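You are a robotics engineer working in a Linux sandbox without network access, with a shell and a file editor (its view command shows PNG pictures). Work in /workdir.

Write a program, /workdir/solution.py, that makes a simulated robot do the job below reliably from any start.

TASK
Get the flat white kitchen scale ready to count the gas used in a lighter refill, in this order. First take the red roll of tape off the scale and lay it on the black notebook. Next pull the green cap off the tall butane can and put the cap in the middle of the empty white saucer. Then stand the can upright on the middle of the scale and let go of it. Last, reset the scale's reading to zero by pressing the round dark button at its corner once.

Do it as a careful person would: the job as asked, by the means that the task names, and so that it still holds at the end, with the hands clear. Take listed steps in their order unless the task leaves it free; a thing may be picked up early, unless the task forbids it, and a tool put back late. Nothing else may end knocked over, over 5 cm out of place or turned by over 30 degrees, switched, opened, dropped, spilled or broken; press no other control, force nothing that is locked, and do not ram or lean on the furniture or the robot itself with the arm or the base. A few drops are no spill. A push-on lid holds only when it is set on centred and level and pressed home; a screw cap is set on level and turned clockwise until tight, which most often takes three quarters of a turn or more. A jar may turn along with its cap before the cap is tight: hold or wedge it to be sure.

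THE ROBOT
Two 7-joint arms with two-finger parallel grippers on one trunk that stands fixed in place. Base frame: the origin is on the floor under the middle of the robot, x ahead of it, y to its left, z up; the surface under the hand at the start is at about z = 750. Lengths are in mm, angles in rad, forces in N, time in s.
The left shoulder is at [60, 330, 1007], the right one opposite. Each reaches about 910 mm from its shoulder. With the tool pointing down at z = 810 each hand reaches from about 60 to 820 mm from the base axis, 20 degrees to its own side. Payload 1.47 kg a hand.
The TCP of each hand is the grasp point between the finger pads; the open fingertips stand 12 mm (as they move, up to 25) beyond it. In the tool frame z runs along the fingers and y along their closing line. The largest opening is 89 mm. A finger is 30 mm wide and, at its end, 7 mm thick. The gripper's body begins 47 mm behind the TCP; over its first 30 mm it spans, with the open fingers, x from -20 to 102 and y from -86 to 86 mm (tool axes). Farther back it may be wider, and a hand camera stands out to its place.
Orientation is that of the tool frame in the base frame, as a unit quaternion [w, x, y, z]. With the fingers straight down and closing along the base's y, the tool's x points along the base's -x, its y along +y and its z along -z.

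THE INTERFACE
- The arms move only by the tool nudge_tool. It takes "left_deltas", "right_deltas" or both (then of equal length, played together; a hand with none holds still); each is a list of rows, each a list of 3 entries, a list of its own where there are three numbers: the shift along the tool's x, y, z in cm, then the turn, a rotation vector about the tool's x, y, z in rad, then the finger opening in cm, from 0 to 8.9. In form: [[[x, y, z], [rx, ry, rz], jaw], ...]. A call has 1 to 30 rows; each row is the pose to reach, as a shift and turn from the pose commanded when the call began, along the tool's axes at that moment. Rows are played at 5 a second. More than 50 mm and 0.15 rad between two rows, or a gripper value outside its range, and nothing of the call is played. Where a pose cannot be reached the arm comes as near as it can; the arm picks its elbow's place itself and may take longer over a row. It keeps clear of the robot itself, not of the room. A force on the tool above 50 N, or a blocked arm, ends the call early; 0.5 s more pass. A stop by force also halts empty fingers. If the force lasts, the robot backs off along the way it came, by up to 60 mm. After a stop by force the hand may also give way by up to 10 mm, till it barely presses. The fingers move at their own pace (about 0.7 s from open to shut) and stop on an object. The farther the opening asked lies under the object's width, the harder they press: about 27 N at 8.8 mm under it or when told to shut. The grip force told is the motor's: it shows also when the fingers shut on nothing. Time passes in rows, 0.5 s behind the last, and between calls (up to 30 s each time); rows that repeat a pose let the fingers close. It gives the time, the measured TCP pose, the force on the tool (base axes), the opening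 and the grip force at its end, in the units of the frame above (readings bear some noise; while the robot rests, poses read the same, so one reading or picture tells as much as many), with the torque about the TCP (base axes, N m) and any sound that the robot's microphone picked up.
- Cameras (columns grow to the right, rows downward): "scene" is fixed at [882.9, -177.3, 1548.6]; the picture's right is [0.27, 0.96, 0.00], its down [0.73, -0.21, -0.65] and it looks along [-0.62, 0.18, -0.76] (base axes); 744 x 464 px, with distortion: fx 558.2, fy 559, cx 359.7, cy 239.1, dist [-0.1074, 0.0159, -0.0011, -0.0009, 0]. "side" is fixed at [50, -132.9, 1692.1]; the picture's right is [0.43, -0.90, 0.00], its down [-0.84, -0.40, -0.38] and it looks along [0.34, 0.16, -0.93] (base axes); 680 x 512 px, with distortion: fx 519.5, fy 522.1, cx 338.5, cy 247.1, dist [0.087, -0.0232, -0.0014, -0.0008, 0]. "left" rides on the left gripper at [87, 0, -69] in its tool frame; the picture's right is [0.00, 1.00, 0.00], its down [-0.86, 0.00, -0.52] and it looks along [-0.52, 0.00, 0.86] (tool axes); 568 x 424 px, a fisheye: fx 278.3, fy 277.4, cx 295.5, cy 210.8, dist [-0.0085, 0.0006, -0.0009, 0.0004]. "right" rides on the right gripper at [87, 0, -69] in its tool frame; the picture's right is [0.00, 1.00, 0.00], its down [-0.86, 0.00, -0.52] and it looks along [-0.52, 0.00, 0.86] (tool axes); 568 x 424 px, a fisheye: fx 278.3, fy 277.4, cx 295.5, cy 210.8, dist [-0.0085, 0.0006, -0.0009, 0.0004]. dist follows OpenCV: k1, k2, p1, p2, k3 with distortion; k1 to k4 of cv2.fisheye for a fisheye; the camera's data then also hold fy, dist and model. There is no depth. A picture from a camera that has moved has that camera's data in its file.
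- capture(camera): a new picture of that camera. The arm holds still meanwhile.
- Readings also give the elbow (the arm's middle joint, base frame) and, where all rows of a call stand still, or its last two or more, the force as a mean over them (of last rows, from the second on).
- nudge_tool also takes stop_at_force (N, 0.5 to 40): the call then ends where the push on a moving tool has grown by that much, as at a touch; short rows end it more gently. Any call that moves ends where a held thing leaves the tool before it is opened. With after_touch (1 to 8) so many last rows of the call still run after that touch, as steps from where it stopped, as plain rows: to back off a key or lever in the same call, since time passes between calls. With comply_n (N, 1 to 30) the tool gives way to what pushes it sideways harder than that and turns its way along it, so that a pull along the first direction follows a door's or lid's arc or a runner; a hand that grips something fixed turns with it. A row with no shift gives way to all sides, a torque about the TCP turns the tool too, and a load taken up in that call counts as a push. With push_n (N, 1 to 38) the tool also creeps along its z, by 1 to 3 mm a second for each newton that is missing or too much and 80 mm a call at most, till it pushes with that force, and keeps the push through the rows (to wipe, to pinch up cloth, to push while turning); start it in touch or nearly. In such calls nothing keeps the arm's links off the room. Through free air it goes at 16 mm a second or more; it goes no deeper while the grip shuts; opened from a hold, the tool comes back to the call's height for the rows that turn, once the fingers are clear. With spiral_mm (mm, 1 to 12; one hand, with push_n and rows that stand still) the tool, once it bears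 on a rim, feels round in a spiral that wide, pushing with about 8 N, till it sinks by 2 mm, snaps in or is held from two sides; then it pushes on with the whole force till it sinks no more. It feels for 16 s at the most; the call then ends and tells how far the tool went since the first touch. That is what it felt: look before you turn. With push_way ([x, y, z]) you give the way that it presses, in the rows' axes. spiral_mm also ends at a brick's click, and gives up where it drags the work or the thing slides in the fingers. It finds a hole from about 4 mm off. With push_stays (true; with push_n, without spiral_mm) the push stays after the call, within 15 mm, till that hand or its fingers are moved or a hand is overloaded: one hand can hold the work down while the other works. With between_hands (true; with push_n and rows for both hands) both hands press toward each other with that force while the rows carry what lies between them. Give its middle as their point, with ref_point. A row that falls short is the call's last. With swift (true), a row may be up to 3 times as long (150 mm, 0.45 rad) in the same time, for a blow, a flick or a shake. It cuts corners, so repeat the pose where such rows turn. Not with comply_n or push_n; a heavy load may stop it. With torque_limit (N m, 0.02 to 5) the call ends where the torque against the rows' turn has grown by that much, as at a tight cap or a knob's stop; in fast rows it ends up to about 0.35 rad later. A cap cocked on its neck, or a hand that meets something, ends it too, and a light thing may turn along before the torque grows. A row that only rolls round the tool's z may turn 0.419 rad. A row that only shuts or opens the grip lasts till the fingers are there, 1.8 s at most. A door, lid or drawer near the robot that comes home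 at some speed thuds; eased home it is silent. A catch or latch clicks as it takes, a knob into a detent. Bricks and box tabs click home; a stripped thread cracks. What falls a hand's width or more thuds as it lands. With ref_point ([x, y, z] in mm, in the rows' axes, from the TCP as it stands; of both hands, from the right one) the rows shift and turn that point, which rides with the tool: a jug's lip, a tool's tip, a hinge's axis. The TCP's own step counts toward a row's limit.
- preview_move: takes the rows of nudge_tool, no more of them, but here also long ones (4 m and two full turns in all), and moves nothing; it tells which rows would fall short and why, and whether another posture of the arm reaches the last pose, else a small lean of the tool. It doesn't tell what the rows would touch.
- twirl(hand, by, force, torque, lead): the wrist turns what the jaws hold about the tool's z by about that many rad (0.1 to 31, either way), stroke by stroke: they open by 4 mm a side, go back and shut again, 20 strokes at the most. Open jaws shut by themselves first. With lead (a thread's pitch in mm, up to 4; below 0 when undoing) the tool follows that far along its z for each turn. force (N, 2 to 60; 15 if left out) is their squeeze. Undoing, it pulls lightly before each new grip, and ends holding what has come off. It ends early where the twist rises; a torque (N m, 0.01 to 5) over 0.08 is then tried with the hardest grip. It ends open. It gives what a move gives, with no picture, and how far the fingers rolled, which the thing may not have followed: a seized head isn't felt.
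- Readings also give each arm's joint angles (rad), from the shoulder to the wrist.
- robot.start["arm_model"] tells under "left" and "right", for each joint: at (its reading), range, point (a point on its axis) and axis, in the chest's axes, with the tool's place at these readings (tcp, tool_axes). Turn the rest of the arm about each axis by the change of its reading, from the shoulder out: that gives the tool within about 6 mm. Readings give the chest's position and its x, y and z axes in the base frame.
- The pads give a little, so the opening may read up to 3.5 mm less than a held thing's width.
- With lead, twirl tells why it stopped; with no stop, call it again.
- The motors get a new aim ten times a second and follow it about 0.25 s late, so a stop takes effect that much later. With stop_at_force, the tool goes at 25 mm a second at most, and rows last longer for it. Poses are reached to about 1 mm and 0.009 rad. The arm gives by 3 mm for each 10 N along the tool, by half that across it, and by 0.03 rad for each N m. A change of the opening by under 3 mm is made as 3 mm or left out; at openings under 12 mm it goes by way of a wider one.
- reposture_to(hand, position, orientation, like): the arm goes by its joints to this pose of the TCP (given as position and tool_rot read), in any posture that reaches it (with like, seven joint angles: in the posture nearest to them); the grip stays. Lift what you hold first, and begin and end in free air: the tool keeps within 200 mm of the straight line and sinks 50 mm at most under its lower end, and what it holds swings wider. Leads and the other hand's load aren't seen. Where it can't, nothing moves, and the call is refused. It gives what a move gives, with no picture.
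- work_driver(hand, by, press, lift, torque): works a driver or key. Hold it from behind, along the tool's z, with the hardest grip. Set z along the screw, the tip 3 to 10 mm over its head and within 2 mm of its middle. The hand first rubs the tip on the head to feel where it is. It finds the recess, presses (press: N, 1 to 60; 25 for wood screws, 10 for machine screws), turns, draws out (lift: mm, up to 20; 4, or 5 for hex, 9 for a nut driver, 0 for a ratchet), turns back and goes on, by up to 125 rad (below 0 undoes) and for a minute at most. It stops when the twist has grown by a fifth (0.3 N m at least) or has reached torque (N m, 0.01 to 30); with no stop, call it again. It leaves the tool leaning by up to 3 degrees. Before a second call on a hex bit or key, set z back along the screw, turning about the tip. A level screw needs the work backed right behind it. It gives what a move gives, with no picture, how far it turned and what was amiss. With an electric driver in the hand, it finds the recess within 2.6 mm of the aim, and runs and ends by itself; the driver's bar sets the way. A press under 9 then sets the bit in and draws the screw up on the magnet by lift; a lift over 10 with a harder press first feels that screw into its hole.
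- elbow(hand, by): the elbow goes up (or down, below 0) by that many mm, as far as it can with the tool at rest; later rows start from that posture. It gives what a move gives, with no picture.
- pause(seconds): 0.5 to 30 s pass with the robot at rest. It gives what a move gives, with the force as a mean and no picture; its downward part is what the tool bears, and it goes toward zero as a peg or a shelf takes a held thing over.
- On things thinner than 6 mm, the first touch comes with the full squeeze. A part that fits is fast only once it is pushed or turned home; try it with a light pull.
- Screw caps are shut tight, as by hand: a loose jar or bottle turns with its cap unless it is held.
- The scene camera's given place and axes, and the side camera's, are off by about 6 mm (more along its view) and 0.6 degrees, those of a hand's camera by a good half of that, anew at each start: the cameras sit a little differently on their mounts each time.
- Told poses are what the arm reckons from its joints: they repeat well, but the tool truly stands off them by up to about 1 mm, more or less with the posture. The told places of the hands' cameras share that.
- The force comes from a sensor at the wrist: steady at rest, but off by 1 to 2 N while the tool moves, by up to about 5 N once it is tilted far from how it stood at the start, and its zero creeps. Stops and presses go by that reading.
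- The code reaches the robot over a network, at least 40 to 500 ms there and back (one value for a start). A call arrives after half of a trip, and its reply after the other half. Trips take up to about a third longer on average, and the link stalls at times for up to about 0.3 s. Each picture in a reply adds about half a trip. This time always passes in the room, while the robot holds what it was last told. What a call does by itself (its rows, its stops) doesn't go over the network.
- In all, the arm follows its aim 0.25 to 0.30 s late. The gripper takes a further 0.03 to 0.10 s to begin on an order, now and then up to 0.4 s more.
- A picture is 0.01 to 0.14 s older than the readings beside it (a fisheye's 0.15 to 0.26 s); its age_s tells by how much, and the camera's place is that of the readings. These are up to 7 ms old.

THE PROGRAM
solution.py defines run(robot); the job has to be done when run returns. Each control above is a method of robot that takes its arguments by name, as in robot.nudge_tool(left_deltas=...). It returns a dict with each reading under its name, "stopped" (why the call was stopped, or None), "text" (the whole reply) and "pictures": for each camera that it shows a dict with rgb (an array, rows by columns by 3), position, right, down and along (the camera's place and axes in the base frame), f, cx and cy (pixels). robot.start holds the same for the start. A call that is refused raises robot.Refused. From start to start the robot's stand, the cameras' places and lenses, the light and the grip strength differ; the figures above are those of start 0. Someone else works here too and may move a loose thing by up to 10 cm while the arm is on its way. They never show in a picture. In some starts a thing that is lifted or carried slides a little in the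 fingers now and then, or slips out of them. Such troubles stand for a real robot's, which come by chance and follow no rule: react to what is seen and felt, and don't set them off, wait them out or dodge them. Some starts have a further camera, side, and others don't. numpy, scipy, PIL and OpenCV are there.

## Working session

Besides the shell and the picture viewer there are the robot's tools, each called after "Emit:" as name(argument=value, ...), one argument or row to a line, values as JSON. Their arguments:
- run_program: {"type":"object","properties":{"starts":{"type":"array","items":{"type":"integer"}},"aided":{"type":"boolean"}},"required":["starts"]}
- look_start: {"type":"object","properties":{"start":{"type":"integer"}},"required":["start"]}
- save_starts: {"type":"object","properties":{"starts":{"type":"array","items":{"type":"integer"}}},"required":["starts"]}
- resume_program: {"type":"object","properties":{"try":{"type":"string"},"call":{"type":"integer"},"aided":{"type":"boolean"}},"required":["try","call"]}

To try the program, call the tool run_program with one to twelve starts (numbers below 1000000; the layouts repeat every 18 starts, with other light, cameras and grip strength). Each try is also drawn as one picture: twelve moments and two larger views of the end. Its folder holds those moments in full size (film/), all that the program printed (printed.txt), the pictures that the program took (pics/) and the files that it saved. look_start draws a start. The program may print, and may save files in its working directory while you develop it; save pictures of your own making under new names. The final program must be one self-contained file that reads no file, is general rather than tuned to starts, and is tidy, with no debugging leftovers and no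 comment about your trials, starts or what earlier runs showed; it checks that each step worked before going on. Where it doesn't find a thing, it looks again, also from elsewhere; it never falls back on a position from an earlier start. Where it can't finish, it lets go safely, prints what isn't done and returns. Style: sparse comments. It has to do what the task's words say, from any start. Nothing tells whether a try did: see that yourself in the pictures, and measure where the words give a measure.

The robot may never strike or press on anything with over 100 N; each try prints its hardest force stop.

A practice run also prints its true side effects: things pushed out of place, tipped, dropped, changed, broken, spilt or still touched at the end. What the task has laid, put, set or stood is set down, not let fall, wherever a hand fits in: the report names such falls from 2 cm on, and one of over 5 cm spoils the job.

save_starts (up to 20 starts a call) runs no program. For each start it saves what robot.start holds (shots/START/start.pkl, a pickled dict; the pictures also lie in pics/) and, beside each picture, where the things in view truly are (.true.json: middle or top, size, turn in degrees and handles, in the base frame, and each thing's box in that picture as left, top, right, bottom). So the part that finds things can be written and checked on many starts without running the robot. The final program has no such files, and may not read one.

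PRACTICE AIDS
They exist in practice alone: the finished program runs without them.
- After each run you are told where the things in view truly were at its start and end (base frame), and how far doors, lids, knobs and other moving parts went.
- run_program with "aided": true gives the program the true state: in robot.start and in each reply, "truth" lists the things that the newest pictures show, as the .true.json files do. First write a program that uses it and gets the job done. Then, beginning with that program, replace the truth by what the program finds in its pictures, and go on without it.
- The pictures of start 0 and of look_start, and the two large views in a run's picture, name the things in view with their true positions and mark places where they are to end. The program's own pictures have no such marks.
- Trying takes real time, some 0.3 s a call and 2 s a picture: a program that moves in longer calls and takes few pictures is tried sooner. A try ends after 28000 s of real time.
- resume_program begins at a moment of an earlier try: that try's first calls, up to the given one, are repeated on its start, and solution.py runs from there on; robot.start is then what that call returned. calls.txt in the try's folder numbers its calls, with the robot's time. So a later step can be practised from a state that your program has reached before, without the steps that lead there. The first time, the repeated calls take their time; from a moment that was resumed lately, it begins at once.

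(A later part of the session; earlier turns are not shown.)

```bash
cd /workdir && cut -c1-200 runs/007_start0/log.txt | sed 's/ q \[.*\]//' 
```

```text
     fit fingers 0.80 [ 416.1  198.4 1060.7] 
     fit fingers 0.84 [ 364.6 -146.3 1123.8] 
     fit scale 0.95 [401.   -1.6 750. ] -0.3
     fit notebook 0.86 [ 379.  -304.6  750. ] 
     fit saucer 0.95 [411.4 247.  750. ] 
     fit tape 0.78 [421.1   1.1 758.7] 
     fit tape 0.77 [418.1  -1.9 768. ] 
     fit can 0.59 [621.5   6.3 747.8] 
     fit can 0.59 [619.1   5.3 750. ] 
#1 t=7.6 left 22 rows jaw 89  -> [ 414.6  245.4 1030.8] F [ 0.3 -0.2  0.1] w 88.7 0.1  
#2 t=11.4 left 15 rows jaw 89  -> [ 411.  277. 1010.] F [ 0.2 -0.1  0.3] w 88.7 0.0  
== move_tape
#3 capture {'camera': 'right'}
     fit notebook 0.86 [ 379.  -304.6  750. ] -0.3
#4 capture {'camera': 'right'}
     fit tape 0.78 [421.    0.6 759.6] 
     fit tape 0.76 [418.  -2. 768.] 
== pick_up right tape 23.0 []
     free_heading 180.0
#5 t=16.0 right 10 rows jaw 89  -> [418.   -1.7 831.4] F [0.  0.2 0.1] w 88.7 0.1  
#6 capture {'camera': 'right'}
     fit tape 0.87 [417.8  -0.4 767.9] 
     fit tape 0.87 [417.8  -0.5 768. ] 
#7 t=19.2 right 2 rows jaw 89 {'stop_at_force': 6} -> [417.4  -0.5 790.7] F [0.2 0.  0.2] w 88.7 0.0  
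#8 capture {'camera': 'right'}
     fit tape 0.85 [417.8  -0.1 767.9] 
     fit tape 0.85 [417.8  -0.1 768. ] 
#9 t=22.1 right 1 rows jaw 50  -> [417.7  -0.1 791. ] F [ 0.2 -0.6  2.6] w 62.0 27.1  
      TRUE insulating tape [418.0, -1.0, 788.0] -90.0 0 [779.0, 798.0]
#10 t=23.4 right 2 rows jaw 50  -> [417.3  -0.8 801.8] F [-0.3 -0.3 -0.6] w 62.0 26.3  
== put_down right tape 23.0 notebook
      TRUE insulating tape [379.0, -304.0, 791.0] -90.0 0 [782.0, 801.0]
#11 t=26.8 right 13 rows jaw 50  -> [ 378.7 -304.3  805.4] F [-0.1  0.1 -0.1] w 62.0 27.2  
#12 capture {'camera': 'right'}
     fit notebook 0.58 [ 378.4 -303.   750. ] -0.1
#13 capture {'camera': 'right'}
     fit tape 0.81 [ 379.6 -304.2  782. ] 
== let_go
      TRUE insulating tape [380.0, -305.0, 773.0] -90.0 0 [763.0, 782.0]
#14 t=30.3 right 11 rows jaw 50 {'stop_at_force': 4} -> [ 379.2 -304.6  786.5] F [ 0.  -0.7  1. ] w 62.0 26.5 stopped in row 9 (right hand): the force on the too
#15 t=31.5 right 1 rows jaw 89  -> [ 379.3 -304.6  786.4] F [ 0.  -0.2  0.2] w 88.7 0.0  
#16 t=32.7 right 2 rows jaw 89  -> [ 379.1 -304.2  845.8] F [-0.1  0.3  0.6] w 88.7 0.1  
#17 t=34.1 right 3 rows jaw 89  -> [ 378.9 -305.   916. ] F [ 0.3 -0.2 -0.1] w 88.7 0.0  
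#18 capture {'camera': 'right'}
     fit notebook 0.77 [ 379.  -303.4  750. ] -0.1
#19 capture {'camera': 'right'}
     fit tape 0.79 [ 379.  -305.2  763.8] 
     fit tape 0.79 [ 379.3 -305.3  763. ] 
== move_cap
== pull_cap
== grasp_can
#20 capture {'camera': 'right'}
     fit can 0.12 [533.7  -7.5 749.6] 
     fit can 0.12 [533.1  -8.1 750. ] 
     fit can 0.21 [ 361.3 -310.6  759.5] 
     fit can 0.18 [ 362.2 -306.8  763. ] 
#21 capture {'camera': 'left'}
     fit can 0.19 [615.2  14.7 751.1] 
     fit can 0.19 [616.   13.3 750. ] 
     fit can 0.18 [424.6 316.2 786.4] 
     fit can 0.16 [432.  307.9 756. ] 
#22 capture {'camera': 'scene'}
     fit can 0.69 [615.6  12.5 736.6] 
     fit can 0.68 [620.2   9.1 750. ] 
#23 t=42.5 right 15 rows jaw 89  -> [ 483.5 -214.6 1010.1] F [ 0.2 -0.4  0.1] w 88.7 0.1  
#24 t=46.0 right 13 rows jaw 89  -> [ 586.5 -127.5  950.1] F [-1.2 -0.2  2.2] w 88.7 0.0  
#25 capture {'camera': 'right'}
     fit can 0.73 [616.5   9.9 748.6] 
     fit can 0.72 [616.3   8.3 750. ] 
#26 t=48.2 right 4 rows jaw 89  -> [592.3 -87.6 850. ] F [-1.5 -0.3  1.9] w 88.7 0.1  
#27 capture {'camera': 'right'}
     fit can 0.55 [617.5   9.4 749.7] 
     fit can 0.55 [617.3   9.  750. ] 
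#28 t=50.1 right 2 rows jaw 89  -> [604.8 -40.3 849.6] F [-1.  -0.5  2. ] w 88.7 0.0  
#29 capture {'camera': 'right'}
     fit can 0.62 [617.3   9.2 749.8] 
     fit can 0.62 [617.3   8.9 750. ] 
#30 t=53.7 right 2 rows jaw 89 {'stop_at_force': 5} -> [616.8  10.3 850.3] F [-1.1 -0.1  2.1] w 88.7 0.1  
#31 capture {'camera': 'right'}
     fit can 0.71 [617.5   7.7 750.7] 
      TRUE butane can [617.0, 9.0, 828.0] -90.0 1 [750.0, 907.0]
      TRUE can cap [616.0, 8.0, 911.0] -90.0 1 [891.0, 932.0]
#32 t=55.6 right 1 rows jaw 40  -> [617.    9.5 850.2] F [-0.7 -0.7  2.4] w 52.1 26.8  
#33 capture {'camera': 'right'}
     fit can 0.67 [614.9   9.9 750.2] 
#34 t=59.7 left 10 rows jaw 89  -> [614.9  10.5 976.7] F [0.3 0.3 0.2] w 88.7 0.1  
#35 capture {'camera': 'right'}
     fit can 0.47 [614.9   9.5 750.2] 
#36 t=62.1 left 1 rows jaw 89  -> [615.3   8.5 953.3] F [0.1 0.2 0. ] w 88.7 0.1  
#37 t=64.3 left 2 rows jaw 89 {'stop_at_force': 6} -> [615.1   9.3 917.9] F [0.2 0.1 0.2] w 88.7 0.0  
#38 t=65.9 left 1 rows jaw 40  -> [615.5   9.  918.5] F [ 2.2 -0.2  0.4] w 51.5 27.0  
      TRUE can cap [614.0, 9.0, 934.0] -90.0 1 [914.0, 954.0]
#39 t=68.7 left 6 rows jaw 40  -> [614.1   9.9 941.1] F [ 0.2  0.2 -0.1] w 51.5 27.2  HEARD: pop
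      TRUE can cap [615.0, 9.0, 960.0] -89.0 1 [940.0, 980.0]
#40 t=70.1 left 3 rows jaw 40  -> [615.    9.5 967.3] F [ 0.1  0.1 -0.1] w 51.5 26.2  
#41 capture {'camera': 'right'}
     fit can 0.69 [615.3   9.4 750.1] 
      TRUE can cap [556.0, 77.0, 960.0] -90.0 1 [940.0, 980.0]
#42 t=72.3 left 4 rows jaw 40  -> [556.2  78.4 967.1] F [ 0.2  0.2 -0.4] w 51.5 26.8  
== put_down left cap 28.0 saucer
      TRUE can cap [412.0, 245.0, 803.0] -89.0 1 [782.0, 823.0]
#43 t=75.3 left 11 rows jaw 40  -> [411.2 246.  810.2] F [ 0.  -0.1  0. ] w 51.5 26.9  
#44 capture {'camera': 'left'}
     fit saucer 0.62 [410.4 249.6 750. ] 
#45 capture {'camera': 'left'}
     fit cap 0.59 [411.9 244.9 780. ] 
      TRUE can cap [411.0, 250.0, 805.0] -89.0 1 [785.0, 825.0]
#46 t=77.2 left 1 rows jaw 40  -> [410.3 251.1 812.5] F [0.3 0.3 0. ] w 51.5 26.9  
#47 capture {'camera': 'left'}
     fit saucer 0.62 [410.4 249.2 750. ] 
#48 capture {'camera': 'left'}
     fit cap 0.59 [410.6 249.1 782.3] 
== let_go
      TRUE can cap [411.0, 250.0, 776.0] -90.0 0 [756.0, 796.0]
#49 t=81.2 left 13 rows jaw 40 {'stop_at_force': 4} -> [410.6 250.8 783.5] F [0.2 0.4 0. ] w 51.5 27.0 stopped in row 12 (left hand): the force on the tool chang
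#50 t=82.7 left 1 rows jaw 89  -> [410.5 250.8 783.4] F [0.1 0.5 0. ] w 88.7 0.1  
#51 t=83.8 left 2 rows jaw 89  -> [409.7 250.2 843.7] F [ 0.4  0.3 -0.1] w 88.7 0.1  
#52 t=85.2 left 3 rows jaw 89  -> [409.9 250.4 913.3] F [ 0.2  0.5 -0.1] w 88.7 0.1  
#53 capture {'camera': 'left'}
     fit saucer 0.85 [408.8 250.8 750. ] 
#54 capture {'camera': 'left'}
     fit cap 0.71 [409.9 249.7 751. ] 
     fit cap 0.66 [410.3 251.7 756. ] 
#55 t=87.6 left 3 rows jaw 89  -> [ 409.2  281.2 1010.6] F [0.3 0.3 0.3] w 88.7 0.0  
== stand_can
#56 capture {'camera': 'left'}
     fit scale 0.95 [399.    3.4 750. ] 0.7
== carry_can [417.    3.6 768. ]
#57 capture {'camera': 'right'}
     fit can 0.67 [615.4   9.3 750.4] 
      TRUE butane can [616.0, 9.0, 858.0] -90.0 1 [779.0, 936.0]
#58 t=90.0 right 3 rows jaw 40  -> [616.5   9.9 879.2] F [-1.  -0.1  0.6] w 52.1 26.9  
#59 capture {'camera': 'right'}
     fit can 0.70 [615.    9.7 779.5] 
      TRUE butane can [595.0, 9.0, 857.0] -89.0 1 [779.0, 936.0]
#60 t=91.8 right 2 rows jaw 40  -> [595.1   9.4 879.3] F [-0.8 -0.2  0.5] w 52.1 26.4  
#61 capture {'camera': 'right'}
     fit can 0.69 [593.3   8.4 778.8] 
      TRUE butane can [574.0, 7.0, 859.0] -88.0 1 [780.0, 937.0]
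#62 t=94.3 right 2 rows jaw 40  -> [573.6   8.2 880.5] F [-0.9 -0.2  0.4] w 52.1 26.8  
#63 capture {'camera': 'right'}
     fit can 0.67 [572.1   8.  780.1] 
      TRUE butane can [551.0, 7.0, 858.0] -87.0 1 [780.0, 937.0]
#64 t=96.8 right 2 rows jaw 40  -> [551.5   7.9 879.8] F [-1.  -0.1  0.7] w 52.1 26.9  
#65 capture {'camera': 'right'}
     fit can 0.67 [550.1   7.7 779.7] 
      TRUE butane can [529.0, 7.0, 859.0] -85.0 1 [780.0, 937.0]
#66 t=98.5 right 2 rows jaw 40  -> [528.9   8.2 880.2] F [-1.1 -0.2  0.6] w 52.1 27.3  
#67 capture {'camera': 'right'}
     fit can 0.70 [527.9   7.  780.4] 
      TRUE butane can [507.0, 6.0, 858.0] -84.0 1 [779.0, 937.0]
#68 t=100.3 right 2 rows jaw 40  -> [506.6   6.9 879.4] F [-1.2 -0.1  0.9] w 52.1 26.8  
#69 capture {'camera': 'right'}
     fit can 0.70 [505.2   6.  779.4] 
      TRUE butane can [485.0, 5.0, 858.0] -83.0 1 [780.0, 936.0]
#70 t=102.0 right 2 rows jaw 40  -> [485.3   6.  879.8] F [-1.2 -0.2  0.4] w 52.1 27.3  
#71 capture {'camera': 'right'}
     fit can 0.70 [484.1   5.6 779.8] 
      TRUE butane can [462.0, 5.0, 858.0] -81.0 1 [779.0, 937.0]
#72 t=103.8 right 2 rows jaw 40  -> [462.3   5.4 879.8] F [-1.2 -0.4  0.7] w 52.1 27.3  
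#73 capture {'camera': 'right'}
     fit can 0.70 [461.5   5.2 779.5] 
      TRUE butane can [441.0, 3.0, 859.0] -80.0 1 [780.0, 937.0]
#74 t=105.5 right 2 rows jaw 40  -> [440.6   4.  880.3] F [-1.7 -0.4  0.4] w 52.1 26.9  
#75 capture {'camera': 'right'}
     fit can 0.71 [439.5   3.7 780.5] 
      TRUE butane can [419.0, 4.0, 858.0] -78.0 1 [780.0, 937.0]
#76 t=107.3 right 2 rows jaw 40  -> [419.3   4.4 880.2] F [-1.8 -0.3  0.6] w 52.1 26.7  
#77 capture {'camera': 'right'}
     fit can 0.72 [418.    4.  779.8] 
#78 capture {'camera': 'left'}
     fit scale 0.83 [399.   3. 750.] 0.6
== let_go
      TRUE butane can [419.0, 4.0, 846.0] -78.0 1 [768.0, 925.0]
#79 t=110.3 right 13 rows jaw 40 {'stop_at_force': 4} -> [419.2   4.6 867.9] F [-1.9 -0.4  2.4] w 51.5 26.6 stopped in row 6 (right hand): the force on the tool 
#80 t=111.7 right 1 rows jaw 89  -> [419.2   4.6 867.9] F [-1.7 -0.4  2.4] w 88.7 0.1  
#81 t=113.1 right 3 rows jaw 89  -> [414.9 -95.7 882.5] F [-1.4 -0.5  2.8] w 88.7 0.0  
#82 t=114.5 right 3 rows jaw 89  -> [ 413.2 -146.   972.5] F [-1.6 -0.5  2.6] w 88.7 0.2  
#83 capture {'camera': 'left'}
     fit scale 0.85 [399.    3.4 750. ] 0.4
#84 capture {'camera': 'right'}
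     fit can 0.62 [417.6   4.3 768.4] 
     fit can 0.62 [417.6   4.7 768. ] 
== tare
#85 t=119.1 right 13 rows jaw 89  -> [ 413.7 -146.  1030.9] F [0.2 0.3 0.6] w 88.7 0.1  
#86 t=120.8 right 1 rows jaw 0  -> [ 414.  -146.1 1030.7] F [ 0.1 -0.1  0.5] w 0.0 21.8  
== aim_at_button
     free_heading 157.95708354957227
#87 t=123.8 right 11 rows jaw 0  -> [312.6 -52.  964.7] F [ 0.1 -0.2  0.6] w 0.0 21.8  
#88 capture {'camera': 'right'}
     fit scale 0.83 [399.6  -2.  750. ] 
     fit button 0.85 [313.2 -56.4 768. ] 
     free_heading 167.95708354957227
#89 t=126.8 right 4 rows jaw 0  -> [313.7 -57.  855.2] F [0.3 0.  0.6] w 0.0 21.6  
#90 capture {'camera': 'right'}
     fit scale 0.92 [400.2  -0.6 750. ] 
     fit button 0.87 [313.6 -55.2 768. ] 
#91 t=128.7 right 2 rows jaw 0  -> [313.5 -55.  805.6] F [ 0.1 -0.2  0.4] w 0.0 22.1  
#92 t=133.1 right 13 rows jaw 0 {'stop_at_force': 8, 'after_touch': 2} -> [313.8 -55.3 809.7] F [0.3 0.  0.4] w 0.0 21.7  HEARD: click
== reads_zero
#93 t=134.9 right 5 rows jaw 0  -> [313.7 -56.1 949.7] F [0.2 0.  0.3] w 0.0 21.3  
#94 pause {'seconds': 2}
#95 capture {'camera': 'right'}
     fit scale 0.83 [400.2  -1.6 750. ] -0.3
     shows_zero True
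```

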